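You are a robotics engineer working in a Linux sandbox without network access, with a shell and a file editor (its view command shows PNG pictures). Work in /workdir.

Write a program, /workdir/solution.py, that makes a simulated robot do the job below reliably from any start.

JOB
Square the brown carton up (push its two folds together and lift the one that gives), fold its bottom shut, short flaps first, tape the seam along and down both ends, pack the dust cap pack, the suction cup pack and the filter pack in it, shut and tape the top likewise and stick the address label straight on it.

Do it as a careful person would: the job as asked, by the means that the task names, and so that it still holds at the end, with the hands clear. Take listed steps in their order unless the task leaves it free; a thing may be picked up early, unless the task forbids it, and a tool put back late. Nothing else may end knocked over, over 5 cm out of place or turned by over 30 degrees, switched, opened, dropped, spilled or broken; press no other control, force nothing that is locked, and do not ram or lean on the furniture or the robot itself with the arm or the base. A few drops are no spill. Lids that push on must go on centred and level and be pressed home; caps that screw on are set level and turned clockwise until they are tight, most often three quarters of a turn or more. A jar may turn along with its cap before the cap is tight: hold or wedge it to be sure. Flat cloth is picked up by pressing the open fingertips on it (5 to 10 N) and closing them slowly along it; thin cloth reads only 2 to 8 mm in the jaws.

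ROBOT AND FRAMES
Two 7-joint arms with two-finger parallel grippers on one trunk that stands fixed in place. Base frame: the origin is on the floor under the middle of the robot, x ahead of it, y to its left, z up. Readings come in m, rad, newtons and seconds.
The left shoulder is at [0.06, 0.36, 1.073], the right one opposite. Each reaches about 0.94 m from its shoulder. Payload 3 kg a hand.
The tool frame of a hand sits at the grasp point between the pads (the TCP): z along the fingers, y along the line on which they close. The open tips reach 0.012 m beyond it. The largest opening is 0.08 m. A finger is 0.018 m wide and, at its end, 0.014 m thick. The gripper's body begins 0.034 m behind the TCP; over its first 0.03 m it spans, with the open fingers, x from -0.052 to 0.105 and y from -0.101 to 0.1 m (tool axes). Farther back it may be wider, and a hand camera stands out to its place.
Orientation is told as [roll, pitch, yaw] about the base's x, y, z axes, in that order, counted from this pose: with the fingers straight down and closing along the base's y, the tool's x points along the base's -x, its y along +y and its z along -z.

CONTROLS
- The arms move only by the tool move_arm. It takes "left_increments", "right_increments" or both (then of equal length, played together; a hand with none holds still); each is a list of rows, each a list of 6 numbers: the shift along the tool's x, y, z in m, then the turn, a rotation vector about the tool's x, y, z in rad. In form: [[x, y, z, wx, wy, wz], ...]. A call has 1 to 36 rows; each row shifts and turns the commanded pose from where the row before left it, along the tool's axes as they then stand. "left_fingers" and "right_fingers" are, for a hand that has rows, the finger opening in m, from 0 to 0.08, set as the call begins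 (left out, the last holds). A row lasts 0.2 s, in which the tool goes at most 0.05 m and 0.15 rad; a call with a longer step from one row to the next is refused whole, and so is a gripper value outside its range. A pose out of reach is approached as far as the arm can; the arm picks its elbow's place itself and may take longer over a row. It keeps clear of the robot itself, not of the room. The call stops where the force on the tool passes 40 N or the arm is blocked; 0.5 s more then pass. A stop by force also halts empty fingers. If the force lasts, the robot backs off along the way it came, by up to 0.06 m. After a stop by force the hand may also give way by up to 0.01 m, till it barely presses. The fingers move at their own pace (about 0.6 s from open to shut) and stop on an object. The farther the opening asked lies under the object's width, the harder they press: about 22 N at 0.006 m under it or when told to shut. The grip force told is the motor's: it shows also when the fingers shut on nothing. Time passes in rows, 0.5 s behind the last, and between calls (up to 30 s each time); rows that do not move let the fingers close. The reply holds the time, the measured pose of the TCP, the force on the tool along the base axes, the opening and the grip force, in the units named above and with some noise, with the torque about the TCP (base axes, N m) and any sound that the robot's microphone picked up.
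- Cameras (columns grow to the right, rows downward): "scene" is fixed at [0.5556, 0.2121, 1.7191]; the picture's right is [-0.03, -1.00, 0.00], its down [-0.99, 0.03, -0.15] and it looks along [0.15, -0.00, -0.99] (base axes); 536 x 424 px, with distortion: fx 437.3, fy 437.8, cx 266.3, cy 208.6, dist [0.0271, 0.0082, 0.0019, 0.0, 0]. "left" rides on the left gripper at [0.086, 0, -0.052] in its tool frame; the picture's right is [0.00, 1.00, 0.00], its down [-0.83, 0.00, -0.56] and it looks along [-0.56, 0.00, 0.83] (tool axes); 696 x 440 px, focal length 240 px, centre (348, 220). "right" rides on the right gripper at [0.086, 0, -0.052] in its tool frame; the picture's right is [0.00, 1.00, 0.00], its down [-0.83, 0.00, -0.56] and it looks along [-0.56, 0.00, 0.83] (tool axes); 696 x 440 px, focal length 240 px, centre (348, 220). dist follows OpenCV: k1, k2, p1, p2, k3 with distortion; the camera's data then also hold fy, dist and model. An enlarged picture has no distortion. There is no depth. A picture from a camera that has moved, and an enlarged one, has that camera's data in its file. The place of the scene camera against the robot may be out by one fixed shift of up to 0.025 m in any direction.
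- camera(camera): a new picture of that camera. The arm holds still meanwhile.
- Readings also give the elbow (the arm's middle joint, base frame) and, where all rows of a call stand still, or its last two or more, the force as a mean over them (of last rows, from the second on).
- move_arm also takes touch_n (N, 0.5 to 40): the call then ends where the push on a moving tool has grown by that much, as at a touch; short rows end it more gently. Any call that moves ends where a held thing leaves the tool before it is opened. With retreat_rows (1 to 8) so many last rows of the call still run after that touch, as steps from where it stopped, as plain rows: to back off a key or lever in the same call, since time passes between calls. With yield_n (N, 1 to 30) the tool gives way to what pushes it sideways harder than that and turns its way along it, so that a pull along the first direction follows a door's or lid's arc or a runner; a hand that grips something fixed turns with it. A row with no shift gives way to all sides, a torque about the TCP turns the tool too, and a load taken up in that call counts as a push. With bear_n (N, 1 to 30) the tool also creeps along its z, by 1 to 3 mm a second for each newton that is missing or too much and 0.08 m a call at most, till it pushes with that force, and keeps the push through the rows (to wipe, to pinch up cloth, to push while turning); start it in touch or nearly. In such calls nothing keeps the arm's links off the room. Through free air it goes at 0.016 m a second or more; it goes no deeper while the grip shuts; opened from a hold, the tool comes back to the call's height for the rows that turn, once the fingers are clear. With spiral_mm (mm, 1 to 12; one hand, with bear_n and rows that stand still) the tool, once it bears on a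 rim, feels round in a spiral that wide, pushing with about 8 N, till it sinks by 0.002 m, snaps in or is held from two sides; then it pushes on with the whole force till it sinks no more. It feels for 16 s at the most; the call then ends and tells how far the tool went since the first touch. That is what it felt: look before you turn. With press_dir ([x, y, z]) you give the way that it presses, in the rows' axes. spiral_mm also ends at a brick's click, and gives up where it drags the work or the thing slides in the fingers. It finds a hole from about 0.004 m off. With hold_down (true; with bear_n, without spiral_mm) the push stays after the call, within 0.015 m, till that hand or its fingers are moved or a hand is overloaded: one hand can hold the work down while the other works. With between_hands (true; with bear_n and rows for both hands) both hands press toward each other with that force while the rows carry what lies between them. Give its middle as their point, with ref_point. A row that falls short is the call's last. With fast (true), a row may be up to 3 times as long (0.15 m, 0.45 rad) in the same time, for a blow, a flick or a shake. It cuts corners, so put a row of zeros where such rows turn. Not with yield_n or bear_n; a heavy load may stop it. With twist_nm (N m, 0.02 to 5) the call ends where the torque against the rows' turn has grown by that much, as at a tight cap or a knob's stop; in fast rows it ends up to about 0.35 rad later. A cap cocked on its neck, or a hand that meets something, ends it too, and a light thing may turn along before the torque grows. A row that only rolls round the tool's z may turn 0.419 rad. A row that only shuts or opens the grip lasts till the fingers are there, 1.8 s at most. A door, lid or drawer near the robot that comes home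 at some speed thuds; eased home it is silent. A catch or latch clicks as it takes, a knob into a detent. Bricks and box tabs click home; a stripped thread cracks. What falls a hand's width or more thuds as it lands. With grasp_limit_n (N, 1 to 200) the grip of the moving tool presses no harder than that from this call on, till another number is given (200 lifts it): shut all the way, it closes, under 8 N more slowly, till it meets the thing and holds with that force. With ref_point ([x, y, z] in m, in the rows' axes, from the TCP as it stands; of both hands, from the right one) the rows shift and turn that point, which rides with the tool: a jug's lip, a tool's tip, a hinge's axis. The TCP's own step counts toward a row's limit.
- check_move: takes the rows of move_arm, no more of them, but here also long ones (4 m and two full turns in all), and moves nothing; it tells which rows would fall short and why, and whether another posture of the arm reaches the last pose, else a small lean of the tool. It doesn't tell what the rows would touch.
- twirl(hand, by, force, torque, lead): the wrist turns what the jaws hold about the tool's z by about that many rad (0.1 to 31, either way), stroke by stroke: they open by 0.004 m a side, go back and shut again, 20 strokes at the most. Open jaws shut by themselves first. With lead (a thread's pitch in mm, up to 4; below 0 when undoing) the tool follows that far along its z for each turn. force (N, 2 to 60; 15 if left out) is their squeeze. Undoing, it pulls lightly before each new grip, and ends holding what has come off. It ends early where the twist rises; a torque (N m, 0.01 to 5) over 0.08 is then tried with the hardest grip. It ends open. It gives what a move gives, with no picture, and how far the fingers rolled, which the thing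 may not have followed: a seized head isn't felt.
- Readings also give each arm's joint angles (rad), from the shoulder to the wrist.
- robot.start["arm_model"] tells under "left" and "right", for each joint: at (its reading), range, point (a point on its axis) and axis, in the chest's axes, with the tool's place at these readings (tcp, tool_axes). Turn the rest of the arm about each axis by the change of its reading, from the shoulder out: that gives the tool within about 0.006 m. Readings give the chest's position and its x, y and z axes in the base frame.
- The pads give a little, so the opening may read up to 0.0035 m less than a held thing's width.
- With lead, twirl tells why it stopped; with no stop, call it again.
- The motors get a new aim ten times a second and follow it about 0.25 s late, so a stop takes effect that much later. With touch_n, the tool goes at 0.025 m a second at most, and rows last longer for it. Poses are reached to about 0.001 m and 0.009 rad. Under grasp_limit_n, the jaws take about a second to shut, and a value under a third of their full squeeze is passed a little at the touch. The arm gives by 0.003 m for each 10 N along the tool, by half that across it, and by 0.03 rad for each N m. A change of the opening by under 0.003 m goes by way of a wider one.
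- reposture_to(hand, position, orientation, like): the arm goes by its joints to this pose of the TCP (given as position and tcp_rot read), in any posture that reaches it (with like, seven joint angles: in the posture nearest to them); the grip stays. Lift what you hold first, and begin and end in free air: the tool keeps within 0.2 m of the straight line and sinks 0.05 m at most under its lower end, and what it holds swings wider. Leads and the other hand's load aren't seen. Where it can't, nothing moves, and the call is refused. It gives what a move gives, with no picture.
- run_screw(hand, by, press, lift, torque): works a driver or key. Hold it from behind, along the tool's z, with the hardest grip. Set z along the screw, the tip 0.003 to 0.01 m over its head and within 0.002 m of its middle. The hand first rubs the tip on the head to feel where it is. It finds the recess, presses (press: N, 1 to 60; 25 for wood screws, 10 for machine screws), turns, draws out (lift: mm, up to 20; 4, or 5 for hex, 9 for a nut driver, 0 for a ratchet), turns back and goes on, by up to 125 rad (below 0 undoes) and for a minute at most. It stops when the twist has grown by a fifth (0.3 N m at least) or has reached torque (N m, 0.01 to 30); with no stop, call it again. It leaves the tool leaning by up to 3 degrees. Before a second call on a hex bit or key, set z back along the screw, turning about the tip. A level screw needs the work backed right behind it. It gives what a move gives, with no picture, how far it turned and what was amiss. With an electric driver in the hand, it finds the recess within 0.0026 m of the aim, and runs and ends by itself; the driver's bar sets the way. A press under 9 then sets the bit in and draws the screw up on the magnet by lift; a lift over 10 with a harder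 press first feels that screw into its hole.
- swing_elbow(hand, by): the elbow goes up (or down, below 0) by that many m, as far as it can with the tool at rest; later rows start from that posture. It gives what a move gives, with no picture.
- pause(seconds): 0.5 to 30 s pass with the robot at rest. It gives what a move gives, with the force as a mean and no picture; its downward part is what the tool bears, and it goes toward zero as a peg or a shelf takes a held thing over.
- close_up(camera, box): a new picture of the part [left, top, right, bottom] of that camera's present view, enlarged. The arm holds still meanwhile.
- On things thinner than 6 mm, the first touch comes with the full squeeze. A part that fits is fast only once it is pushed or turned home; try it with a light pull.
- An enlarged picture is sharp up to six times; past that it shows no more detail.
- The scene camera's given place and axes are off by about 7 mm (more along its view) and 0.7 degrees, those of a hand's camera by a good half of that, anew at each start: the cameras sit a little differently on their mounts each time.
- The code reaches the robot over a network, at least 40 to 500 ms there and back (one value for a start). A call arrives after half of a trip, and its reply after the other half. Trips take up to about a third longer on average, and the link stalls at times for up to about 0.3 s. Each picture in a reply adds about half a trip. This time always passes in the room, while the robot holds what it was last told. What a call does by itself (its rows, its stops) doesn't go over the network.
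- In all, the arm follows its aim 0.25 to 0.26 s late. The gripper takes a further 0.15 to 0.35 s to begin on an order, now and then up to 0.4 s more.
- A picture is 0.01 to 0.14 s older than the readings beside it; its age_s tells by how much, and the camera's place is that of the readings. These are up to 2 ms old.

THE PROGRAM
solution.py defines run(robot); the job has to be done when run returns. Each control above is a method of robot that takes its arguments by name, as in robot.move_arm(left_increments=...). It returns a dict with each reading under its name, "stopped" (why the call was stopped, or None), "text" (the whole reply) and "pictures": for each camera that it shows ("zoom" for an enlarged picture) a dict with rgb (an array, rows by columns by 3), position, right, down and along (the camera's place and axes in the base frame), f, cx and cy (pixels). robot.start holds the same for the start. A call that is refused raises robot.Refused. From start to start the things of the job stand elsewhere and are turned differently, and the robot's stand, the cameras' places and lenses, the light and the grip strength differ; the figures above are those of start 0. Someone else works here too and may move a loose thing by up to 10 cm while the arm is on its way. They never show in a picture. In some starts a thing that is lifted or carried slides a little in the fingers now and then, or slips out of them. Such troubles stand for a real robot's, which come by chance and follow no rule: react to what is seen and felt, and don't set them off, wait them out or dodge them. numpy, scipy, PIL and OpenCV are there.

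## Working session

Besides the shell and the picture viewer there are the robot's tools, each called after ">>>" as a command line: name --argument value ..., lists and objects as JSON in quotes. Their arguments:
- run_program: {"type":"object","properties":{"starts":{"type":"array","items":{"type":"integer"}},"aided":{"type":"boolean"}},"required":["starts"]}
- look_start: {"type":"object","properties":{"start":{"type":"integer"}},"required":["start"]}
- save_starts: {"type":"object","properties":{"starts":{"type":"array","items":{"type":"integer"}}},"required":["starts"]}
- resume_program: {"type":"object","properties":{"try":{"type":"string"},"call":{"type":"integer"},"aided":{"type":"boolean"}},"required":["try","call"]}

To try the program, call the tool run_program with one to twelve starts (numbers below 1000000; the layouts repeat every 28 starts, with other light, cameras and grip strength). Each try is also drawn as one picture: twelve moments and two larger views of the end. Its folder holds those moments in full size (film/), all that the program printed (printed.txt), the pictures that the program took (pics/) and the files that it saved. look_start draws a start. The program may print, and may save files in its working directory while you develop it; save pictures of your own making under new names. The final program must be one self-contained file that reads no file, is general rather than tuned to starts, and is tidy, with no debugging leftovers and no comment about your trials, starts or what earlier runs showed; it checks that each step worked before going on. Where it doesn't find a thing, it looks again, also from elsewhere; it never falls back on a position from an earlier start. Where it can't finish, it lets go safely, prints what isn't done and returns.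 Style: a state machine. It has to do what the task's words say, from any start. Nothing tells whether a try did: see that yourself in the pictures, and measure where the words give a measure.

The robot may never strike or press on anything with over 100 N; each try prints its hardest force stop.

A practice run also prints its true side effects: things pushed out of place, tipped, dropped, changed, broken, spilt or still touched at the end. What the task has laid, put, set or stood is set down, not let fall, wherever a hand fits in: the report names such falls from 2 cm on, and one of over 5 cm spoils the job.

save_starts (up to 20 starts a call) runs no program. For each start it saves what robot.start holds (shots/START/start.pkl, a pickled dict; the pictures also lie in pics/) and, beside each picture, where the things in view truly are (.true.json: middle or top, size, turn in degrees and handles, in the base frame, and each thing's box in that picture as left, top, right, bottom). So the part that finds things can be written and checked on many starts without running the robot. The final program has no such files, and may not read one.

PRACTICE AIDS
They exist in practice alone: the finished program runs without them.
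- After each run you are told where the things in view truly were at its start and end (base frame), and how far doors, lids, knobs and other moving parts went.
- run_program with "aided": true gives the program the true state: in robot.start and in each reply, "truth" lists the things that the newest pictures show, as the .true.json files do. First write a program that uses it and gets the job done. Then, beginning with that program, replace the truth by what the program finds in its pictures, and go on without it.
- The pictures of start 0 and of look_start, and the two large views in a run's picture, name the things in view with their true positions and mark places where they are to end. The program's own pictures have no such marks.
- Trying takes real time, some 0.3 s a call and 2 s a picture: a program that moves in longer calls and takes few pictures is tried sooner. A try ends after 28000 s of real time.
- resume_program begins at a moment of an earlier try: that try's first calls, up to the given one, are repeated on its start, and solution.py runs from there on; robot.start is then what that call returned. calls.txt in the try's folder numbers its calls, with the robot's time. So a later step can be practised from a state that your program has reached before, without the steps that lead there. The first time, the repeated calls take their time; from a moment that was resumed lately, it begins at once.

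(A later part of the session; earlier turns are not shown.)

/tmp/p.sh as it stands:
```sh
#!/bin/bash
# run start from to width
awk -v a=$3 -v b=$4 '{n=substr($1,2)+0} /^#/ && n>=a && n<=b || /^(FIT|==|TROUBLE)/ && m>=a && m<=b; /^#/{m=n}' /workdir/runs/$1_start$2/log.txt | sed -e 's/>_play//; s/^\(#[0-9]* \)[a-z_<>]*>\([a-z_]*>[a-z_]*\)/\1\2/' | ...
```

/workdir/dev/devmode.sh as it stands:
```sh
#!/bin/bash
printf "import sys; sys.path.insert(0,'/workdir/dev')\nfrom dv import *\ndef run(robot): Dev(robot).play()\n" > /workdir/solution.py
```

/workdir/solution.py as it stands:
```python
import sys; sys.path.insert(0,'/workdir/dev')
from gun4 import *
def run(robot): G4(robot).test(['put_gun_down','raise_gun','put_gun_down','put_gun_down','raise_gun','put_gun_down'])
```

```bash
cd /workdir; dev/devmode.sh; /tmp/p.sh 097 100 128 142 230; echo; /tmp/p.sh 095 105 484 496 200; /tmp/p.sh 100 41 58 70 200
```

```text
#128 fold_short>cover_short_flaps R(47 -84 134) F(0.7 -1.6 0.9) g1.5 {bbf=4 lbf=73 lw=88 rbf=91}
#129 fold_short>cover_short_flaps bear_=10 R(48 -84 133) F(-0.2 -0.6 8.2) g1.9
#130 fold_short>cover_short_flaps bear_=10 R(48 -68 130) F(-1.0 -3.1 10.6) g2.0 {bbf=15 lbf=73 lw=88 rbf=91}
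#131 fold_short>cover_short_flaps bear_=10 R(48 -54 128) F(-4.9 -3.7 18.6) g2.3 {bbf=18 btf=-8 ftf=8 lbf=73 lw=87 rbf=91}
#132 fold_short>cover_short_flaps R(47 -44 96) F(-0.5 -1.6 2.3) g1.6 {bbf=10 btf=-2 ftf=8 lbf=71 lw=87 rbf=90}
#133 fold_short>cover_short_flaps L(0 58 185) F(0.5 0.3 -0.5) g79.6 {bbf=6 btf=-2 ftf=8 lbf=67 lw=88 rbf=85}
== #133 fold_right t=335 real=179
#134 fold_right>shut_right_flap L(53 110 111) F(-0.1 0.1 0.3) g30.2 {bbf=6 btf=-2 ftf=6 lbf=67 lw=88 rbf=84}
#135 fold_right>shut_right_flap touch=20 R(46 -32 70) F(-0.0 0.1 0.3) g1.7 {bbf=6 btf=-2 ftf=6 lbf=67 lw=88 rbf=80}
#136 fold_right>shut_right_flap R(48 -31 66) F(0.9 -0.2 0.9) g1.7 {bbf=6 btf=-2 ftf=6 lbf=67 lw=88 rbf=79}
#137 fold_right>shut_right_flap bear_=12 R(47 -31 36) F(-0.1 -0.7 0.6) g1.7 {bbf=6 btf=-2 fbf=2 ftf=6 lbf=67 lw=88 rbf=78}
== #137 fold_left t=345 real=183
#138 fold_left>shut_left_flap L(60 37 80) F(0.1 5.0 4.9) g30.2 R(48 -42 22) F(-0.5 -3.7 -0.5) g1.6 STOP stopped in row 26 (left hand): the force on the tool passed its limit  {bbf=5 btf=5 fbf=9 ftf=3 lbf=70 lw=90 rbf=75}
TROUBLE #138 fold_left stopped in row 26 (left hand): the force on the tool passed its limit at 42 N (the readings are from after the stop); the commanded pose is now the measured one
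#139 recover>let_go L(58 54 117) F(0.5 0.3 -0.1) g42.5 {bbf=5 ftf=3 lbf=67 lw=90 rbf=75}
#140 recover>let_go R(40 -55 58) F(-0.2 0.6 0.0) g14.0
#141 let_go>ease L(153 361 236) F(-0.5 0.2 -0.8) g42.5
#142 ease>reposture reposture_to

#484 track>look_at camera
#485 track>look_at camera
FIT #485 carton_in  2 [0.627 0.197] 31.9 [0.22] cpu 0.6 guess [-0.  0.  0.] shut 0.101 skew -3.9 err [ 1.2  1.  -0.2]
#486 withdraw>travel L(100 364 310) F(0.4 0.2 -0.2) g79.6
#487 look>travel R(19 -292 104) F(-0.3 -1.5 -0.2) g55.4
#488 track>look camera
FIT #488 label_in  1 [ 0.881 -0.014] 15.6 [0.41] cpu 0.1 guess [3. 6. 0.] err [ 2.8  3.3 -0.4]
#489 take_label_off>take_label R(26 -289 41) F(0.4 0.2 0.5) g55.4
#490 take_label_off>take_label R(65 -300 41) F(0.2 -0.6 0.3) g55.4
#491 take_label>grip R(63 -299 37) F(-1.5 0.5 -0.9) g0.7 STOP stopped in row 1 (right hand): the force on the tool passed its limit 
TROUBLE #491 take_label_off stopped in row 1 (right hand): the force on the tool passed its limit at 40 N (the readings are from after the stop); the commanded pose is now the measured one
#492 recover>let_go R(42 -293 71) F(-0.3 0.2 0.3) g12.9
#493 withdraw>travel L(101 365 310) F(0.4 0.5 0.3) g79.6
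#494 let_go>ease L(101 365 310) F(0.3 -0.0 -0.5) g79.6
#495 ease>reposture reposture_to
#496 withdraw>travel R(-465 -412 311) F(0.3 1.0 -0.7) g12.9
#58 push_open>lift L(624 424 767) F(0.7 7.5 -0.9) g79.8 R(647 84 758) F(-0.2 -7.1 0.5) g40.1
#59 push_open>lift L(625 421 775) F(0.5 9.2 -0.5) g79.8 R(648 83 758) F(-0.4 -8.8 2.2) g40.1
#60 push_open>lift L(625 419 787) F(0.0 13.3 0.3) g79.8 R(648 82 758) F(-1.1 -11.6 3.5) g40.1
#61 push_open>lift L(626 415 800) F(-0.5 17.7 1.2) g79.9 R(649 80 759) F(-1.3 -13.7 3.6) g40.4
#62 push_open>lift L(627 412 812) F(-0.1 16.3 1.9) g79.9 R(649 79 759) F(-1.5 -16.3 4.6) g40.4 {lw=12}
#63 push_open>lift L(626 408 825) F(0.3 18.7 4.2) g79.9 R(649 78 759) F(-0.7 -17.2 3.5) g40.4 {lw=16}
#64 push_open>lift L(626 404 841) F(-0.6 15.9 2.9) g79.8 R(649 78 759) F(-0.9 -17.2 4.1) g40.4 {lw=20}
#65 push_open>lift L(626 398 861) F(-0.1 10.6 3.9) g79.8 R(649 80 759) F(1.3 -13.7 2.2) g40.0 {lw=25}
#66 push_open>lift L(628 390 883) F(-1.3 10.5 5.2) g79.8 R(649 81 760) F(1.4 -11.1 3.3) g39.9 {lw=31}
#67 push_open>lift L(628 384 896) F(0.6 3.3 1.1) g79.8 STOP stopped in row 4 (right hand): the force on the tool passed its limit 
#68 square_carton>push_open bear_=6 L(628 380 894) F(-0.1 3.5 0.8) g79.8 R(650 80 761) F(-0.8 -3.9 2.4) g40.3 {lw=35}
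#69 push_open>lift L(629 371 906) F(-0.5 7.2 4.5) g79.8 R(650 79 760) F(0.0 -3.5 1.4) g40.3 {lw=39}
#70 push_open>lift L(630 348 931) F(0.0 4.9 2.4) g79.8 R(650 78 760) F(-0.1 -5.5 1.9) g40.3 {lw=48}
```

>>> run_program --starts '[128,129,130,131,132,133,134,135,136,137,138,139]' --aided true

```text
start 128: the program ran to its end; ended at 1258 s after 492 calls; force stops 0; side effects: none; picture: runs/101_start128/film.png
truly, at the start (base frame, m): dust cap pack middle [0.708, -0.02, 0.76], turned -30.0 degrees; brown carton inside top [0.742, 0.341, 0.818], turned -128.0 degrees; suction cup pack middle [0.85, -0.11, 0.758], turned 35.0 degrees; filter pack middle [0.634, -0.13, 0.756], turned 29.0 degrees; address label middle [0.851, 0.021, 0.815], turned -89.0 degrees; brown carton back bottom flap middle [0.615, 0.249, 0.751], turned to 0.0 degrees (shut 90.0, open 0.0); brown carton right bottom flap middle [0.597, 0.219, 0.744], turned to -0.0 degrees (shut 90.0, open 0.0); brown carton back wall middle [0.684, 0.196, 0.751], turned to 178.0 degrees (shut 90.0, open 0.0); brown carton front bottom flap middle [0.707, 0.368, 0.742], turned to 0.0 degrees (shut 90.0, open 0.0); brown carton left bottom flap middle [0.732, 0.393, 0.748], turned to 0.0 degrees (shut 90.0, open 0.0); brown carton right top flap middle [0.728, 0.118, 0.744], turned to -0.0 degrees (shut 90.0, open 0.0); brown carton back top flap middle [0.752, 0.144, 0.751], turned to 0.0 degrees (shut 90.0, open 0.0); brown carton left wall middle [0.797, 0.343, 0.748], turned to 2.0 degrees (shut 90.0, open 0.0)
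truly, at the end (base frame, m): brown carton middle [0.587, 0.263, 0.79], turned 31.0 degrees; address label middle [0.637, 0.172, 0.84], turned -58.0 degrees; red tape gun middle [0.751, 0.665, 0.769], turned -27.0 degrees; brown carton front top flap middle [0.607, 0.23, 0.838], turned to 90.2 degrees (shut 90.0, open 0.0)
truly, parts that move: brown carton back bottom flap turns from 90 (shut) to 0 (open) degrees: 0 at the start, 0 to 90.3 on the way, 90 at the end; brown carton right bottom flap turns from 90 (shut) to 0 (open) degrees: -0 at the start, -0 to 126 on the way, 89.7 at the end; brown carton back wall turns from 90 (shut) to 0 (open) degrees: 178 at the start, 49.9 to 178 on the way, 92.5 at the end; brown carton front bottom flap turns from 90 (shut) to 0 (open) degrees: 0 at the start, 0 to 90.3 on the way, 90 at the end; brown carton left bottom flap turns from 90 (shut) to 0 (open) degrees: 0 at the start, 0 to 114.5 on the way, 89.7 at the end; brown carton right top flap turns from 90 (shut) to 0 (open) degrees: -0 at the start, -0 to 121 on the way, 89.9 at the end; brown carton back top flap turns from 90 (shut) to 0 (open) degrees: 0 at the start, -2.5 to 90.3 on the way, 90.3 at the end; brown carton left wall turns from 90 (shut) to 0 (open) degrees: 2 at the start, 2 to 130.2 on the way, 87.5 at the end
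; done; 5; calls; 492; ##########################

start 129: the program ran to its end; ended at 1254 s after 538 calls; force stops 0; side effects: none; picture: runs/101_start129/film.png
truly, at the start (base frame, m): dust cap pack middle [0.608, -0.052, 0.76], turned -105.0 degrees; brown carton inside top [0.584, 0.424, 0.818], turned -84.0 degrees; suction cup pack middle [0.682, 0.111, 0.758], turned 93.0 degrees; filter pack middle [0.699, -0.192, 0.756], turned 141.0 degrees; address label middle [0.851, -0.009, 0.815], turned -65.0 degrees; brown carton left bottom flap middle [0.54, 0.454, 0.748], turned to 0.0 degrees (shut 90.0, open 0.0); brown carton front bottom flap middle [0.54, 0.419, 0.742], turned to 0.0 degrees (shut 90.0, open 0.0); brown carton left wall middle [0.622, 0.463, 0.748], turned to 2.0 degrees (shut 90.0, open 0.0); label feeder middle [0.875, 0.002, 0.777], turned -65.0 degrees; brown carton back bottom flap middle [0.557, 0.27, 0.751], turned to 0.0 degrees (shut 90.0, open 0.0); brown carton left top flap middle [0.704, 0.473, 0.748], turned to 0.0 degrees (shut 90.0, open 0.0); brown carton right bottom flap middle [0.565, 0.236, 0.744], turned to -0.0 degrees (shut 90.0, open 0.0); brown carton back wall middle [0.643, 0.28, 0.751], turned to 178.0 degrees (shut 90.0, open 0.0); brown carton front top flap middle [0.712, 0.438, 0.742], turned to 0.0 degrees (shut 90.0, open 0.0); brown carton right wall middle [0.647, 0.244, 0.744], turned to 2.0 degrees (shut 90.0, open 0.0); brown carton right top flap middle [0.728, 0.254, 0.744], turned to -0.0 degrees (shut 90.0, open 0.0)
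truly, at the end (base frame, m): brown carton middle [0.583, 0.262, 0.79], turned 33.0 degrees; address label middle [0.632, 0.168, 0.84], turned -56.0 degrees; red tape gun middle [0.722, 0.638, 0.769], turned -1.0 degrees; brown carton front top flap middle [0.603, 0.23, 0.838], turned to 90.2 degrees (shut 90.0, open 0.0)
truly, parts that move: brown carton left bottom flap turns from 90 (shut) to 0 (open) degrees: 0 at the start, 0 to 116.4 on the way, 89.7 at the end; brown carton front bottom flap turns from 90 (shut) to 0 (open) degrees: 0 at the start, 0 to 90.3 on the way, 90 at the end; brown carton left wall turns from 90 (shut) to 0 (open) degrees: 2 at the start, 2 to 135 on the way, 89.3 at the end; brown carton back bottom flap turns from 90 (shut) to 0 (open) degrees: 0 at the start, 0 to 90.3 on the way, 90 at the end; brown carton left top flap turns from 90 (shut) to 0 (open) degrees: 0 at the start, 0 to 113.2 on the way, 89.9 at the end; brown carton right bottom flap turns from 90 (shut) to 0 (open) degrees: -0 at the start, -0 to 122.7 on the way, 89.7 at the end; brown carton back wall turns from 90 (shut) to 0 (open) degrees: 178 at the start, 45 to 178 on the way, 90.7 at the end; brown carton front top flap turns from 90 (shut) to 0 (open) degrees: 0 at the start, -81.2 to 90.3 on the way, 90.2 at the end
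; done; 5; calls; 538; ##########################; #169 fetch_gun: the tape gun has slipped in the fingers

start 130: the program ran to its end; ended at 1229 s after 524 calls; force stops 0; side effects: none; picture: runs/101_start130/film.png
truly, at the start (base frame, m): dust cap pack middle [0.575, 0.001, 0.76], turned 90.0 degrees; brown carton inside top [0.678, 0.38, 0.818], turned -90.0 degrees; suction cup pack middle [0.767, 0.038, 0.758], turned 76.0 degrees; filter pack middle [0.789, -0.132, 0.756], turned -27.0 degrees; address label middle [0.855, -0.005, 0.815], turned -90.0 degrees; brown carton front bottom flap middle [0.634, 0.38, 0.742], turned to 0.0 degrees (shut 90.0, open 0.0); brown carton left bottom flap middle [0.638, 0.415, 0.748], turned to 0.0 degrees (shut 90.0, open 0.0); brown carton back bottom flap middle [0.634, 0.23, 0.751], turned to 0.0 degrees (shut 90.0, open 0.0); brown carton right bottom flap middle [0.638, 0.195, 0.744], turned to -0.0 degrees (shut 90.0, open 0.0); label feeder middle [0.881, -0.005, 0.777], turned -90.0 degrees; brown carton left wall middle [0.72, 0.415, 0.748], turned to 2.0 degrees (shut 90.0, open 0.0); brown carton back wall middle [0.72, 0.23, 0.751], turned to 178.0 degrees (shut 90.0, open 0.0); brown carton right wall middle [0.72, 0.195, 0.744], turned to 2.0 degrees (shut 90.0, open 0.0); brown carton left top flap middle [0.802, 0.415, 0.748], turned to 0.0 degrees (shut 90.0, open 0.0); brown carton front top flap middle [0.806, 0.38, 0.742], turned to 0.0 degrees (shut 90.0, open 0.0)
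truly, at the end (base frame, m): brown carton middle [0.59, 0.258, 0.79], turned 30.0 degrees; address label middle [0.638, 0.163, 0.84], turned -60.0 degrees; red tape gun middle [0.73, 0.62, 0.769], turned -11.0 degrees; brown carton front top flap middle [0.609, 0.225, 0.838], turned to 90.1 degrees (shut 90.0, open 0.0)
truly, parts that move: brown carton front bottom flap turns from 90 (shut) to 0 (open) degrees: 0 at the start, 0 to 90.3 on the way, 90 at the end; brown carton left bottom flap turns from 90 (shut) to 0 (open) degrees: 0 at the start, 0 to 116.4 on the way, 89.7 at the end; brown carton back bottom flap turns from 90 (shut) to 0 (open) degrees: 0 at the start, 0 to 90.3 on the way, 90 at the end; brown carton right bottom flap turns from 90 (shut) to 0 (open) degrees: -0 at the start, -0 to 124.7 on the way, 89.7 at the end; brown carton left wall turns from 90 (shut) to 0 (open) degrees: 2 at the start, 2 to 130.6 on the way, 88.6 at the end; brown carton back wall turns from 90 (shut) to 0 (open) degrees: 178 at the start, 49.4 to 178 on the way, 91.4 at the end; brown carton right wall turns from 90 (shut) to 0 (open) degrees: 2 at the start, 2 to 130.6 on the way, 88.6 at the end; brown carton left top flap turns from 90 (shut) to 0 (open) degrees: 0 at the start, 0 to 115.3 on the way, 89.9 at the end
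; done; 5; calls; 524; ##########################

start 131: the program ran to its end; ended at 1245 s after 532 calls; force stops 1, the hardest at 40 N; side effects: none; picture: runs/101_start131/film.png
truly, at the start (base frame, m): brown carton middle [0.745, 0.331, 0.742], turned -100.0 degrees; dust cap pack middle [0.658, -0.007, 0.76], turned -98.0 degrees; brown carton inside top [0.703, 0.338, 0.818], turned -100.0 degrees; suction cup pack middle [0.623, -0.124, 0.758], turned -103.0 degrees; filter pack middle [0.76, -0.028, 0.756], turned -103.0 degrees; address label middle [0.885, -0.027, 0.815], turned -97.0 degrees; brown carton left bottom flap middle [0.67, 0.38, 0.748], turned to 0.0 degrees (shut 90.0, open 0.0); brown carton front bottom flap middle [0.66, 0.346, 0.742], turned to 0.0 degrees (shut 90.0, open 0.0); label feeder middle [0.911, -0.03, 0.777], turned -97.0 degrees; brown carton back bottom flap middle [0.634, 0.198, 0.751], turned to 0.0 degrees (shut 90.0, open 0.0); brown carton left wall middle [0.751, 0.365, 0.748], turned to 2.0 degrees (shut 90.0, open 0.0); brown carton right wall middle [0.712, 0.148, 0.744], turned to 2.0 degrees (shut 90.0, open 0.0); brown carton right bottom flap middle [0.631, 0.163, 0.744], turned to -0.0 degrees (shut 90.0, open 0.0); brown carton right top flap middle [0.794, 0.134, 0.744], turned to -0.0 degrees (shut 90.0, open 0.0); brown carton back wall middle [0.719, 0.183, 0.751], turned to 178.0 degrees (shut 90.0, open 0.0); brown carton back top flap middle [0.804, 0.168, 0.751], turned to 0.0 degrees (shut 90.0, open 0.0)
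truly, at the end (base frame, m): brown carton middle [0.576, 0.259, 0.79], turned 31.0 degrees; address label middle [0.885, -0.027, 0.815], turned -97.0 degrees; red tape gun middle [0.741, 0.649, 0.769], turned -22.0 degrees; brown carton front top flap middle [0.596, 0.226, 0.838], turned to 90.2 degrees (shut 90.0, open 0.0)
truly, parts that move: brown carton left bottom flap turns from 90 (shut) to 0 (open) degrees: 0 at the start, 0 to 122.5 on the way, 89.7 at the end; brown carton front bottom flap turns from 90 (shut) to 0 (open) degrees: 0 at the start, 0 to 90.3 on the way, 90 at the end; brown carton back bottom flap turns from 90 (shut) to 0 (open) degrees: 0 at the start, 0 to 90.3 on the way, 90 at the end; brown carton left wall turns from 90 (shut) to 0 (open) degrees: 2 at the start, 2 to 131.8 on the way, 88 at the end; brown carton right wall turns from 90 (shut) to 0 (open) degrees: 2 at the start, 2 to 131.8 on the way, 88 at the end; brown carton right bottom flap turns from 90 (shut) to 0 (open) degrees: -0 at the start, -0 to 117.5 on the way, 89.7 at the end; brown carton right top flap turns from 90 (shut) to 0 (open) degrees: -0 at the start, -0 to 122.2 on the way, 90 at the end; brown carton back wall turns from 90 (shut) to 0 (open) degrees: 178 at the start, 48.2 to 178 on the way, 92 at the end
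; done; 3; calls; 532; #############; #454 check_tape: the carton is not to be seen clearly; #472 check_tape: the carton is not to be seen clearly; #490 check_tape: the carton is not to be seen clearly; #508 check_tape: the carton is not to be seen clearly; #526 check_tape: the carton is not to be seen clearly

start 132: the program ran to its end; ended at 1247 s after 483 calls; force stops 0; side effects: none; picture: runs/101_start132/film.png
truly, at the start (base frame, m): dust cap pack middle [0.563, 0.02, 0.76], turned -89.0 degrees; brown carton inside top [0.715, 0.388, 0.818], turned -103.0 degrees; suction cup pack middle [0.667, -0.102, 0.758], turned 172.0 degrees; filter pack middle [0.668, -0.006, 0.756], turned 79.0 degrees; address label middle [0.841, -0.067, 0.815], turned -100.0 degrees; brown carton front bottom flap middle [0.672, 0.397, 0.742], turned to 0.0 degrees (shut 90.0, open 0.0); brown carton back bottom flap middle [0.639, 0.251, 0.751], turned to 0.0 degrees (shut 90.0, open 0.0); brown carton left bottom flap middle [0.683, 0.431, 0.748], turned to 0.0 degrees (shut 90.0, open 0.0); brown carton right bottom flap middle [0.635, 0.216, 0.744], turned to -0.0 degrees (shut 90.0, open 0.0); brown carton left wall middle [0.764, 0.413, 0.748], turned to 2.0 degrees (shut 90.0, open 0.0); brown carton back wall middle [0.723, 0.232, 0.751], turned to 178.0 degrees (shut 90.0, open 0.0); brown carton right wall middle [0.715, 0.198, 0.744], turned to 2.0 degrees (shut 90.0, open 0.0)
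truly, at the end (base frame, m): brown carton middle [0.581, 0.26, 0.79], turned 32.0 degrees; address label middle [0.63, 0.167, 0.84], turned -57.0 degrees; red tape gun middle [0.723, 0.613, 0.769], turned -2.0 degrees; brown carton front top flap middle [0.602, 0.227, 0.838], turned to 90.2 degrees (shut 90.0, open 0.0)
truly, parts that move: brown carton front bottom flap turns from 90 (shut) to 0 (open) degrees: 0 at the start, 0 to 90.3 on the way, 90 at the end; brown carton back bottom flap turns from 90 (shut) to 0 (open) degrees: 0 at the start, 0 to 90.3 on the way, 90 at the end; brown carton left bottom flap turns from 90 (shut) to 0 (open) degrees: 0 at the start, 0 to 115.2 on the way, 89.7 at the end; brown carton right bottom flap turns from 90 (shut) to 0 (open) degrees: -0 at the start, -0 to 124.1 on the way, 89.7 at the end; brown carton left wall turns from 90 (shut) to 0 (open) degrees: 2 at the start, 2 to 131.7 on the way, 87.7 at the end; brown carton back wall turns from 90 (shut) to 0 (open) degrees: 178 at the start, 48.3 to 178 on the way, 92.3 at the end; brown carton right wall turns from 90 (shut) to 0 (open) degrees: 2 at the start, 2 to 131.7 on the way, 87.7 at the end; brown carton right top flap turns from 90 (shut) to 0 (open) degrees: -0 at the start, -0 to 122.7 on the way, 89.9 at the end
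; done; 5; calls; 483; ##########################

start 133: the program ran to its end; ended at 1445 s after 547 calls; force stops 0; side effects: none; picture: runs/101_start133/film.png
truly, at the start (base frame, m): dust cap pack middle [0.724, -0.059, 0.76], turned 5.0 degrees; brown carton inside top [0.684, 0.416, 0.818], turned -102.0 degrees; suction cup pack middle [0.74, 0.037, 0.758], turned -111.0 degrees; filter pack middle [0.652, -0.181, 0.756], turned 15.0 degrees; address label middle [0.878, -0.017, 0.815], turned -74.0 degrees; brown carton back bottom flap middle [0.609, 0.278, 0.751], turned to 0.0 degrees (shut 90.0, open 0.0); brown carton front bottom flap middle [0.641, 0.425, 0.742], turned to 0.0 degrees (shut 90.0, open 0.0); brown carton left bottom flap middle [0.652, 0.458, 0.748], turned to 0.0 degrees (shut 90.0, open 0.0); brown carton right bottom flap middle [0.606, 0.243, 0.744], turned to -0.0 degrees (shut 90.0, open 0.0); brown carton back wall middle [0.694, 0.26, 0.751], turned to 178.0 degrees (shut 90.0, open 0.0); label feeder middle [0.903, -0.01, 0.777], turned -74.0 degrees; brown carton left wall middle [0.733, 0.441, 0.748], turned to 2.0 degrees (shut 90.0, open 0.0); brown carton right wall middle [0.686, 0.226, 0.744], turned to 2.0 degrees (shut 90.0, open 0.0)
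truly, at the end (base frame, m): brown carton middle [0.583, 0.262, 0.79], turned 31.0 degrees; address label middle [0.634, 0.169, 0.84], turned -60.0 degrees; brown carton front top flap middle [0.603, 0.23, 0.838], turned to 90.1 degrees (shut 90.0, open 0.0); red tape gun middle [0.828, 0.644, 0.769], turned 1.0 degrees
truly, parts that move: brown carton back bottom flap turns from 90 (shut) to 0 (open) degrees: 0 at the start, 0 to 90.3 on the way, 90 at the end; brown carton front bottom flap turns from 90 (shut) to 0 (open) degrees: 0 at the start, 0 to 90.3 on the way, 90 at the end; brown carton left bottom flap turns from 90 (shut) to 0 (open) degrees: 0 at the start, 0 to 117 on the way, 89.7 at the end; brown carton right bottom flap turns from 90 (shut) to 0 (open) degrees: -0 at the start, -0 to 121.2 on the way, 89.7 at the end; brown carton back wall turns from 90 (shut) to 0 (open) degrees: 178 at the start, 48.7 to 178 on the way, 92.4 at the end; brown carton left wall turns from 90 (shut) to 0 (open) degrees: 2 at the start, 2 to 131.3 on the way, 87.6 at the end; brown carton right wall turns from 90 (shut) to 0 (open) degrees: 2 at the start, 2 to 131.3 on the way, 87.6 at the end; brown carton left top flap turns from 90 (shut) to 0 (open) degrees: 0 at the start, 0 to 114.9 on the way, 90 at the end
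; done; 5; calls; 547; ##########################; #325 pack: the suction cup pack is not in the hand

start 134: the program ran to its end; ended at 1436 s after 537 calls; force stops 0; side effects: none; picture: runs/101_start134/film.png
truly, at the start (base frame, m): dust cap pack middle [0.687, 0.014, 0.76], turned 7.0 degrees; brown carton inside top [0.674, 0.36, 0.818], turned -79.0 degrees; suction cup pack middle [0.856, -0.144, 0.758], turned 124.0 degrees; filter pack middle [0.723, -0.097, 0.756], turned 99.0 degrees; address label middle [0.843, -0.011, 0.815], turned -70.0 degrees; brown carton left bottom flap middle [0.628, 0.387, 0.748], turned to 0.0 degrees (shut 90.0, open 0.0); brown carton front bottom flap middle [0.631, 0.352, 0.742], turned to 0.0 degrees (shut 90.0, open 0.0); brown carton left wall middle [0.709, 0.403, 0.748], turned to 2.0 degrees (shut 90.0, open 0.0); brown carton back bottom flap middle [0.66, 0.205, 0.751], turned to 0.0 degrees (shut 90.0, open 0.0); brown carton back wall middle [0.745, 0.222, 0.751], turned to 178.0 degrees (shut 90.0, open 0.0); brown carton left top flap middle [0.789, 0.419, 0.748], turned to 0.0 degrees (shut 90.0, open 0.0); brown carton right wall middle [0.752, 0.187, 0.744], turned to 2.0 degrees (shut 90.0, open 0.0); brown carton front top flap middle [0.8, 0.386, 0.742], turned to 0.0 degrees (shut 90.0, open 0.0); brown carton back top flap middle [0.83, 0.239, 0.751], turned to 0.0 degrees (shut 90.0, open 0.0); brown carton right top flap middle [0.833, 0.203, 0.744], turned to -0.0 degrees (shut 90.0, open 0.0)
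truly, at the end (base frame, m): brown carton middle [0.584, 0.259, 0.79], turned 32.0 degrees; address label middle [0.634, 0.167, 0.84], turned -57.0 degrees; red tape gun middle [0.792, 0.616, 0.769], turned -2.0 degrees; brown carton front top flap middle [0.604, 0.227, 0.838], turned to 90.1 degrees (shut 90.0, open 0.0)
truly, parts that move: brown carton left bottom flap turns from 90 (shut) to 0 (open) degrees: 0 at the start, 0 to 114.1 on the way, 89.7 at the end; brown carton front bottom flap turns from 90 (shut) to 0 (open) degrees: 0 at the start, 0 to 90.3 on the way, 90 at the end; brown carton left wall turns from 90 (shut) to 0 (open) degrees: 2 at the start, 2 to 131 on the way, 87.7 at the end; brown carton back bottom flap turns from 90 (shut) to 0 (open) degrees: 0 at the start, 0 to 90.3 on the way, 90 at the end; brown carton back wall turns from 90 (shut) to 0 (open) degrees: 178 at the start, 49 to 178 on the way, 92.3 at the end; brown carton left top flap turns from 90 (shut) to 0 (open) degrees: 0 at the start, 0 to 116.8 on the way, 90 at the end; brown carton right wall turns from 90 (shut) to 0 (open) degrees: 2 at the start, 2 to 90.9 on the way, 87.7 at the end; brown carton front top flap turns from 90 (shut) to 0 (open) degrees: 0 at the start, -82.1 to 90.3 on the way, 90.1 at the end
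; done; 5; calls; 537; ##########################; #33 clear_packs: the dust cap pack is not in the hand; #451 return_gun: stopped in row 36 (left hand): the held thing left

start 135: the program ran to its end; ended at 1201 s after 505 calls; force stops 0; side effects: none; picture: runs/101_start135/film.png
truly, at the start (base frame, m): dust cap pack middle [0.655, -0.074, 0.76], turned 82.0 degrees; brown carton inside top [0.622, 0.31, 0.818], turned -94.0 degrees; suction cup pack middle [0.864, -0.116, 0.758], turned -101.0 degrees; filter pack middle [0.785, -0.115, 0.756], turned 81.0 degrees; address label middle [0.818, 0.03, 0.815], turned -105.0 degrees; brown carton left bottom flap middle [0.584, 0.348, 0.748], turned to 0.0 degrees (shut 90.0, open 0.0); brown carton front bottom flap middle [0.578, 0.313, 0.742], turned to 0.0 degrees (shut 90.0, open 0.0); brown carton left wall middle [0.666, 0.343, 0.748], turned to 2.0 degrees (shut 90.0, open 0.0); brown carton back bottom flap middle [0.569, 0.164, 0.751], turned to 0.0 degrees (shut 90.0, open 0.0); brown carton left top flap middle [0.748, 0.338, 0.748], turned to 0.0 degrees (shut 90.0, open 0.0); brown carton back wall middle [0.655, 0.158, 0.751], turned to 178.0 degrees (shut 90.0, open 0.0); brown carton front top flap middle [0.75, 0.303, 0.742], turned to 0.0 degrees (shut 90.0, open 0.0); brown carton right bottom flap middle [0.57, 0.128, 0.744], turned to -0.0 degrees (shut 90.0, open 0.0); brown carton right wall middle [0.653, 0.123, 0.744], turned to 2.0 degrees (shut 90.0, open 0.0); brown carton back top flap middle [0.741, 0.153, 0.751], turned to 0.0 degrees (shut 90.0, open 0.0); brown carton right top flap middle [0.735, 0.118, 0.744], turned to -0.0 degrees (shut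 90.0, open 0.0)
truly, at the end (base frame, m): brown carton middle [0.581, 0.313, 0.79], turned 32.0 degrees; address label middle [0.629, 0.22, 0.84], turned -58.0 degrees; red tape gun middle [0.739, 0.646, 0.769], turned -18.0 degrees; brown carton front top flap middle [0.601, 0.28, 0.838], turned to 90.1 degrees (shut 90.0, open 0.0); brown carton right top flap middle [0.687, 0.287, 0.834], turned to 89.9 degrees (shut 90.0, open 0.0); brown carton right wall middle [0.719, 0.308, 0.79], turned to 87.6 degrees (shut 90.0, open 0.0)
truly, parts that move: brown carton left bottom flap turns from 90 (shut) to 0 (open) degrees: 0 at the start, 0 to 113.1 on the way, 89.7 at the end; brown carton front bottom flap turns from 90 (shut) to 0 (open) degrees: 0 at the start, 0 to 90.3 on the way, 90 at the end; brown carton left wall turns from 90 (shut) to 0 (open) degrees: 2 at the start, 2 to 135 on the way, 87.6 at the end; brown carton back bottom flap turns from 90 (shut) to 0 (open) degrees: 0 at the start, 0 to 90.3 on the way, 90 at the end; brown carton left top flap turns from 90 (shut) to 0 (open) degrees: 0 at the start, 0 to 117.5 on the way, 89.9 at the end; brown carton back wall turns from 90 (shut) to 0 (open) degrees: 178 at the start, 45 to 178 on the way, 92.4 at the end; brown carton front top flap turns from 90 (shut) to 0 (open) degrees: 0 at the start, -80.5 to 90.3 on the way, 90.1 at the end; brown carton right bottom flap turns from 90 (shut) to 0 (open) degrees: -0 at the start, -0 to 131 on the way, 89.7 at the end
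; done; 5; calls; 505; ##########################

start 136: the program ran to its end; ended at 1222 s after 525 calls; force stops 0; side effects: none; picture: runs/101_start136/film.png
truly, at the start (base frame, m): dust cap pack middle [0.681, 0.041, 0.76], turned 30.0 degrees; brown carton inside top [0.747, 0.379, 0.818], turned -118.0 degrees; suction cup pack middle [0.643, -0.1, 0.758], turned 102.0 degrees; filter pack middle [0.823, -0.105, 0.756], turned -16.0 degrees; address label middle [0.853, 0.015, 0.815], turned -86.0 degrees; brown carton back bottom flap middle [0.638, 0.266, 0.751], turned to 0.0 degrees (shut 90.0, open 0.0); brown carton right bottom flap middle [0.625, 0.234, 0.744], turned to -0.0 degrees (shut 90.0, open 0.0); brown carton front bottom flap middle [0.708, 0.399, 0.742], turned to 0.0 degrees (shut 90.0, open 0.0); brown carton back wall middle [0.714, 0.226, 0.751], turned to 178.0 degrees (shut 90.0, open 0.0); brown carton left bottom flap middle [0.727, 0.428, 0.748], turned to 0.0 degrees (shut 90.0, open 0.0); brown carton left wall middle [0.8, 0.39, 0.748], turned to 2.0 degrees (shut 90.0, open 0.0); brown carton back top flap middle [0.791, 0.186, 0.751], turned to 0.0 degrees (shut 90.0, open 0.0)
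truly, at the end (base frame, m): brown carton middle [0.581, 0.258, 0.79], turned 32.0 degrees; address label middle [0.631, 0.164, 0.84], turned -59.0 degrees; red tape gun middle [0.72, 0.633, 0.769], turned -3.0 degrees; brown carton front top flap middle [0.601, 0.226, 0.838], turned to 90.1 degrees (shut 90.0, open 0.0)
truly, parts that move: brown carton back bottom flap turns from 90 (shut) to 0 (open) degrees: 0 at the start, 0 to 90.3 on the way, 90 at the end; brown carton right bottom flap turns from 90 (shut) to 0 (open) degrees: -0 at the start, -0 to 113.7 on the way, 89.7 at the end; brown carton front bottom flap turns from 90 (shut) to 0 (open) degrees: 0 at the start, 0 to 90.3 on the way, 90 at the end; brown carton back wall turns from 90 (shut) to 0 (open) degrees: 178 at the start, 45 to 178 on the way, 91.5 at the end; brown carton left bottom flap turns from 90 (shut) to 0 (open) degrees: 0 at the start, 0 to 127.1 on the way, 89.7 at the end; brown carton left wall turns from 90 (shut) to 0 (open) degrees: 2 at the start, 2 to 135 on the way, 88.5 at the end; brown carton back top flap turns from 90 (shut) to 0 (open) degrees: 0 at the start, -1 to 90.3 on the way, 90.2 at the end; brown carton left top flap turns from 90 (shut) to 0 (open) degrees: 0 at the start, 0 to 111.6 on the way, 89.9 at the end
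; done; 5; calls; 525; ##########################

start 137: the program ran to its end; ended at 255 s after 134 calls; force stops 0; side effects: none; picture: runs/101_start137/film.png
truly, at the start (base frame, m): dust cap pack middle [0.584, -0.121, 0.76], turned 152.0 degrees; brown carton inside top [0.671, 0.407, 0.818], turned -94.0 degrees; suction cup pack middle [0.893, 0.115, 0.758], turned 15.0 degrees; filter pack middle [0.757, -0.038, 0.756], turned 171.0 degrees; address label middle [0.855, -0.005, 0.815], turned -90.0 degrees; label feeder middle [0.881, -0.005, 0.777], turned -90.0 degrees; brown carton left bottom flap middle [0.633, 0.445, 0.748], turned to 0.0 degrees (shut 90.0, open 0.0); brown carton front bottom flap middle [0.627, 0.41, 0.742], turned to 0.0 degrees (shut 90.0, open 0.0); brown carton right wall middle [0.701, 0.22, 0.744], turned to 2.0 degrees (shut 90.0, open 0.0); brown carton right top flap middle [0.783, 0.214, 0.744], turned to -0.0 degrees (shut 90.0, open 0.0); brown carton right bottom flap middle [0.619, 0.225, 0.744], turned to -0.0 degrees (shut 90.0, open 0.0); brown carton back bottom flap middle [0.617, 0.261, 0.751], turned to 0.0 degrees (shut 90.0, open 0.0); brown carton back wall middle [0.703, 0.255, 0.751], turned to 178.0 degrees (shut 90.0, open 0.0); brown carton left wall middle [0.715, 0.439, 0.748], turned to 2.0 degrees (shut 90.0, open 0.0); brown carton back top flap middle [0.789, 0.249, 0.751], turned to 0.0 degrees (shut 90.0, open 0.0); red tape gun middle [0.734, 0.622, 0.769], turned -10.0 degrees
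truly, at the end (base frame, m): dust cap pack middle [0.584, -0.121, 0.76], turned 152.0 degrees; brown carton inside top [0.593, 0.368, 0.818], turned -90.0 degrees; suction cup pack middle [0.893, 0.115, 0.758], turned 15.0 degrees; filter pack middle [0.757, -0.038, 0.756], turned 171.0 degrees; address label middle [0.855, -0.005, 0.815], turned -90.0 degrees; red tape gun middle [0.734, 0.622, 0.769], turned -10.0 degrees; brown carton left bottom flap middle [0.553, 0.402, 0.748], turned to 0.0 degrees (shut 90.0, open 0.0); brown carton left wall middle [0.635, 0.403, 0.748], turned to 2.0 degrees (shut 90.0, open 0.0); brown carton front bottom flap middle [0.549, 0.367, 0.742], turned to 0.1 degrees (shut 90.0, open 0.0); brown carton left top flap middle [0.717, 0.404, 0.748], turned to 0.0 degrees (shut 90.0, open 0.0); brown carton front top flap middle [0.722, 0.369, 0.742], turned to 0.1 degrees (shut 90.0, open 0.0)
truly, parts that move: brown carton left bottom flap turns from 90 (shut) to 0 (open) degrees: 0 at the start, 0 to 0 on the way, 0 at the end; brown carton front bottom flap turns from 90 (shut) to 0 (open) degrees: 0 at the start, 0 to 0.1 on the way, 0.1 at the end; brown carton right wall turns from 90 (shut) to 0 (open) degrees: 2 at the start, 2 to 2 on the way, 2 at the end; brown carton right top flap turns from 90 (shut) to 0 (open) degrees: -0 at the start, -0 to -0 on the way, -0 at the end; brown carton right bottom flap turns from 90 (shut) to 0 (open) degrees: -0 at the start, -0 to -0 on the way, -0 at the end; brown carton back bottom flap turns from 90 (shut) to 0 (open) degrees: 0 at the start, 0 to 0 on the way, 0 at the end; brown carton back wall turns from 90 (shut) to 0 (open) degrees: 178 at the start, 178 to 178 on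 the way, 178 at the end; brown carton left wall turns from 90 (shut) to 0 (open) degrees: 2 at the start, 2 to 2 on the way, 2 at the end
; done; 0; calls; 134;

start 138: the program ran to its end; ended at 1261 s after 517 calls; force stops 0; side effects: none; picture: runs/101_start138/film.png
truly, at the start (base frame, m): brown carton middle [0.72, 0.38, 0.742], turned -90.0 degrees; dust cap pack middle [0.691, -0.008, 0.76], turned 43.0 degrees; brown carton inside top [0.678, 0.38, 0.818], turned -90.0 degrees; suction cup pack middle [0.641, -0.182, 0.758], turned -102.0 degrees; filter pack middle [0.773, -0.157, 0.756], turned -164.0 degrees; address label middle [0.855, -0.005, 0.815], turned -90.0 degrees; brown carton left bottom flap middle [0.638, 0.415, 0.748], turned to 0.0 degrees (shut 90.0, open 0.0); brown carton front bottom flap middle [0.634, 0.38, 0.742], turned to 0.0 degrees (shut 90.0, open 0.0); brown carton back bottom flap middle [0.634, 0.23, 0.751], turned to 0.0 degrees (shut 90.0, open 0.0); brown carton left wall middle [0.72, 0.415, 0.748], turned to 2.0 degrees (shut 90.0, open 0.0); brown carton right bottom flap middle [0.638, 0.195, 0.744], turned to -0.0 degrees (shut 90.0, open 0.0); brown carton back wall middle [0.72, 0.23, 0.751], turned to 178.0 degrees (shut 90.0, open 0.0)
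truly, at the end (base frame, m): brown carton middle [0.584, 0.263, 0.79], turned 32.0 degrees; address label middle [0.633, 0.166, 0.84], turned -59.0 degrees; red tape gun middle [0.734, 0.622, 0.769], turned -10.0 degrees; brown carton front top flap middle [0.604, 0.23, 0.838], turned to 90.2 degrees (shut 90.0, open 0.0)
truly, parts that move: brown carton left bottom flap turns from 90 (shut) to 0 (open) degrees: 0 at the start, 0 to 115.1 on the way, 89.7 at the end; brown carton front bottom flap turns from 90 (shut) to 0 (open) degrees: 0 at the start, 0 to 90.3 on the way, 90 at the end; brown carton back bottom flap turns from 90 (shut) to 0 (open) degrees: 0 at the start, 0 to 90.3 on the way, 90 at the end; brown carton left wall turns from 90 (shut) to 0 (open) degrees: 2 at the start, 2 to 131.2 on the way, 88.4 at the end; brown carton right bottom flap turns from 90 (shut) to 0 (open) degrees: -0 at the start, -0 to 126 on the way, 89.7 at the end; brown carton back wall turns from 90 (shut) to 0 (open) degrees: 178 at the start, 48.8 to 178 on the way, 91.6 at the end; brown carton right wall turns from 90 (shut) to 0 (open) degrees: 2 at the start, 2 to 131.2 on the way, 88.4 at the end; brown carton left top flap turns from 90 (shut) to 0 (open) degrees: 0 at the start, 0 to 117.4 on the way, 90 at the end
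; done; 5; calls; 517; ##########################; #184 return_gun: stopped in row 17 (left hand): the held thing left

start 139: the program ran to its end; ended at 1432 s after 598 calls; force stops 1, the hardest at 54 N; side effects: none; picture: runs/101_start139/film.png
truly, at the start (base frame, m): dust cap pack middle [0.64, 0.021, 0.76], turned -87.0 degrees; brown carton inside top [0.708, 0.34, 0.818], turned -89.0 degrees; suction cup pack middle [0.743, -0.003, 0.758], turned -118.0 degrees; filter pack middle [0.799, -0.136, 0.756], turned -11.0 degrees; address label middle [0.894, -0.008, 0.815], turned -97.0 degrees; brown carton left bottom flap middle [0.667, 0.374, 0.748], turned to 0.0 degrees (shut 90.0, open 0.0); brown carton front bottom flap middle [0.664, 0.339, 0.742], turned to 0.0 degrees (shut 90.0, open 0.0); brown carton right bottom flap middle [0.671, 0.154, 0.744], turned to -0.0 degrees (shut 90.0, open 0.0); brown carton back bottom flap middle [0.666, 0.189, 0.751], turned to 0.0 degrees (shut 90.0, open 0.0); brown carton right wall middle [0.753, 0.156, 0.744], turned to 2.0 degrees (shut 90.0, open 0.0); label feeder middle [0.92, -0.011, 0.777], turned -97.0 degrees; brown carton left wall middle [0.749, 0.376, 0.748], turned to 2.0 degrees (shut 90.0, open 0.0); brown carton back wall middle [0.753, 0.191, 0.751], turned to 178.0 degrees (shut 90.0, open 0.0); brown carton right top flap middle [0.836, 0.157, 0.744], turned to -0.0 degrees (shut 90.0, open 0.0)
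truly, at the end (base frame, m): brown carton middle [0.578, 0.261, 0.79], turned 34.0 degrees; address label middle [0.629, 0.173, 0.84], turned -56.0 degrees; red tape gun middle [0.77, 0.654, 0.769], turned 2.0 degrees; brown carton front top flap middle [0.599, 0.23, 0.838], turned to 90.2 degrees (shut 90.0, open 0.0)
truly, parts that move: brown carton left bottom flap turns from 90 (shut) to 0 (open) degrees: 0 at the start, 0 to 112.9 on the way, 89.7 at the end; brown carton front bottom flap turns from 90 (shut) to 0 (open) degrees: 0 at the start, 0 to 90.3 on the way, 90 at the end; brown carton right bottom flap turns from 90 (shut) to 0 (open) degrees: -0 at the start, -0 to 127.4 on the way, 89.7 at the end; brown carton back bottom flap turns from 90 (shut) to 0 (open) degrees: 0 at the start, 0 to 90.3 on the way, 90 at the end; brown carton right wall turns from 90 (shut) to 0 (open) degrees: 2 at the start, 2 to 135 on the way, 87.4 at the end; brown carton left wall turns from 90 (shut) to 0 (open) degrees: 2 at the start, 2 to 135 on the way, 87.4 at the end; brown carton back wall turns from 90 (shut) to 0 (open) degrees: 178 at the start, 45 to 178 on the way, 92.6 at the end; brown carton right top flap turns from 90 (shut) to 0 (open) degrees: -0 at the start, -0 to 113.9 on the way, 90 at the end
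; done; 5; calls; 598; ########################.#############; #436 tape: stopped in row 9 (left hand): the force on the too
```

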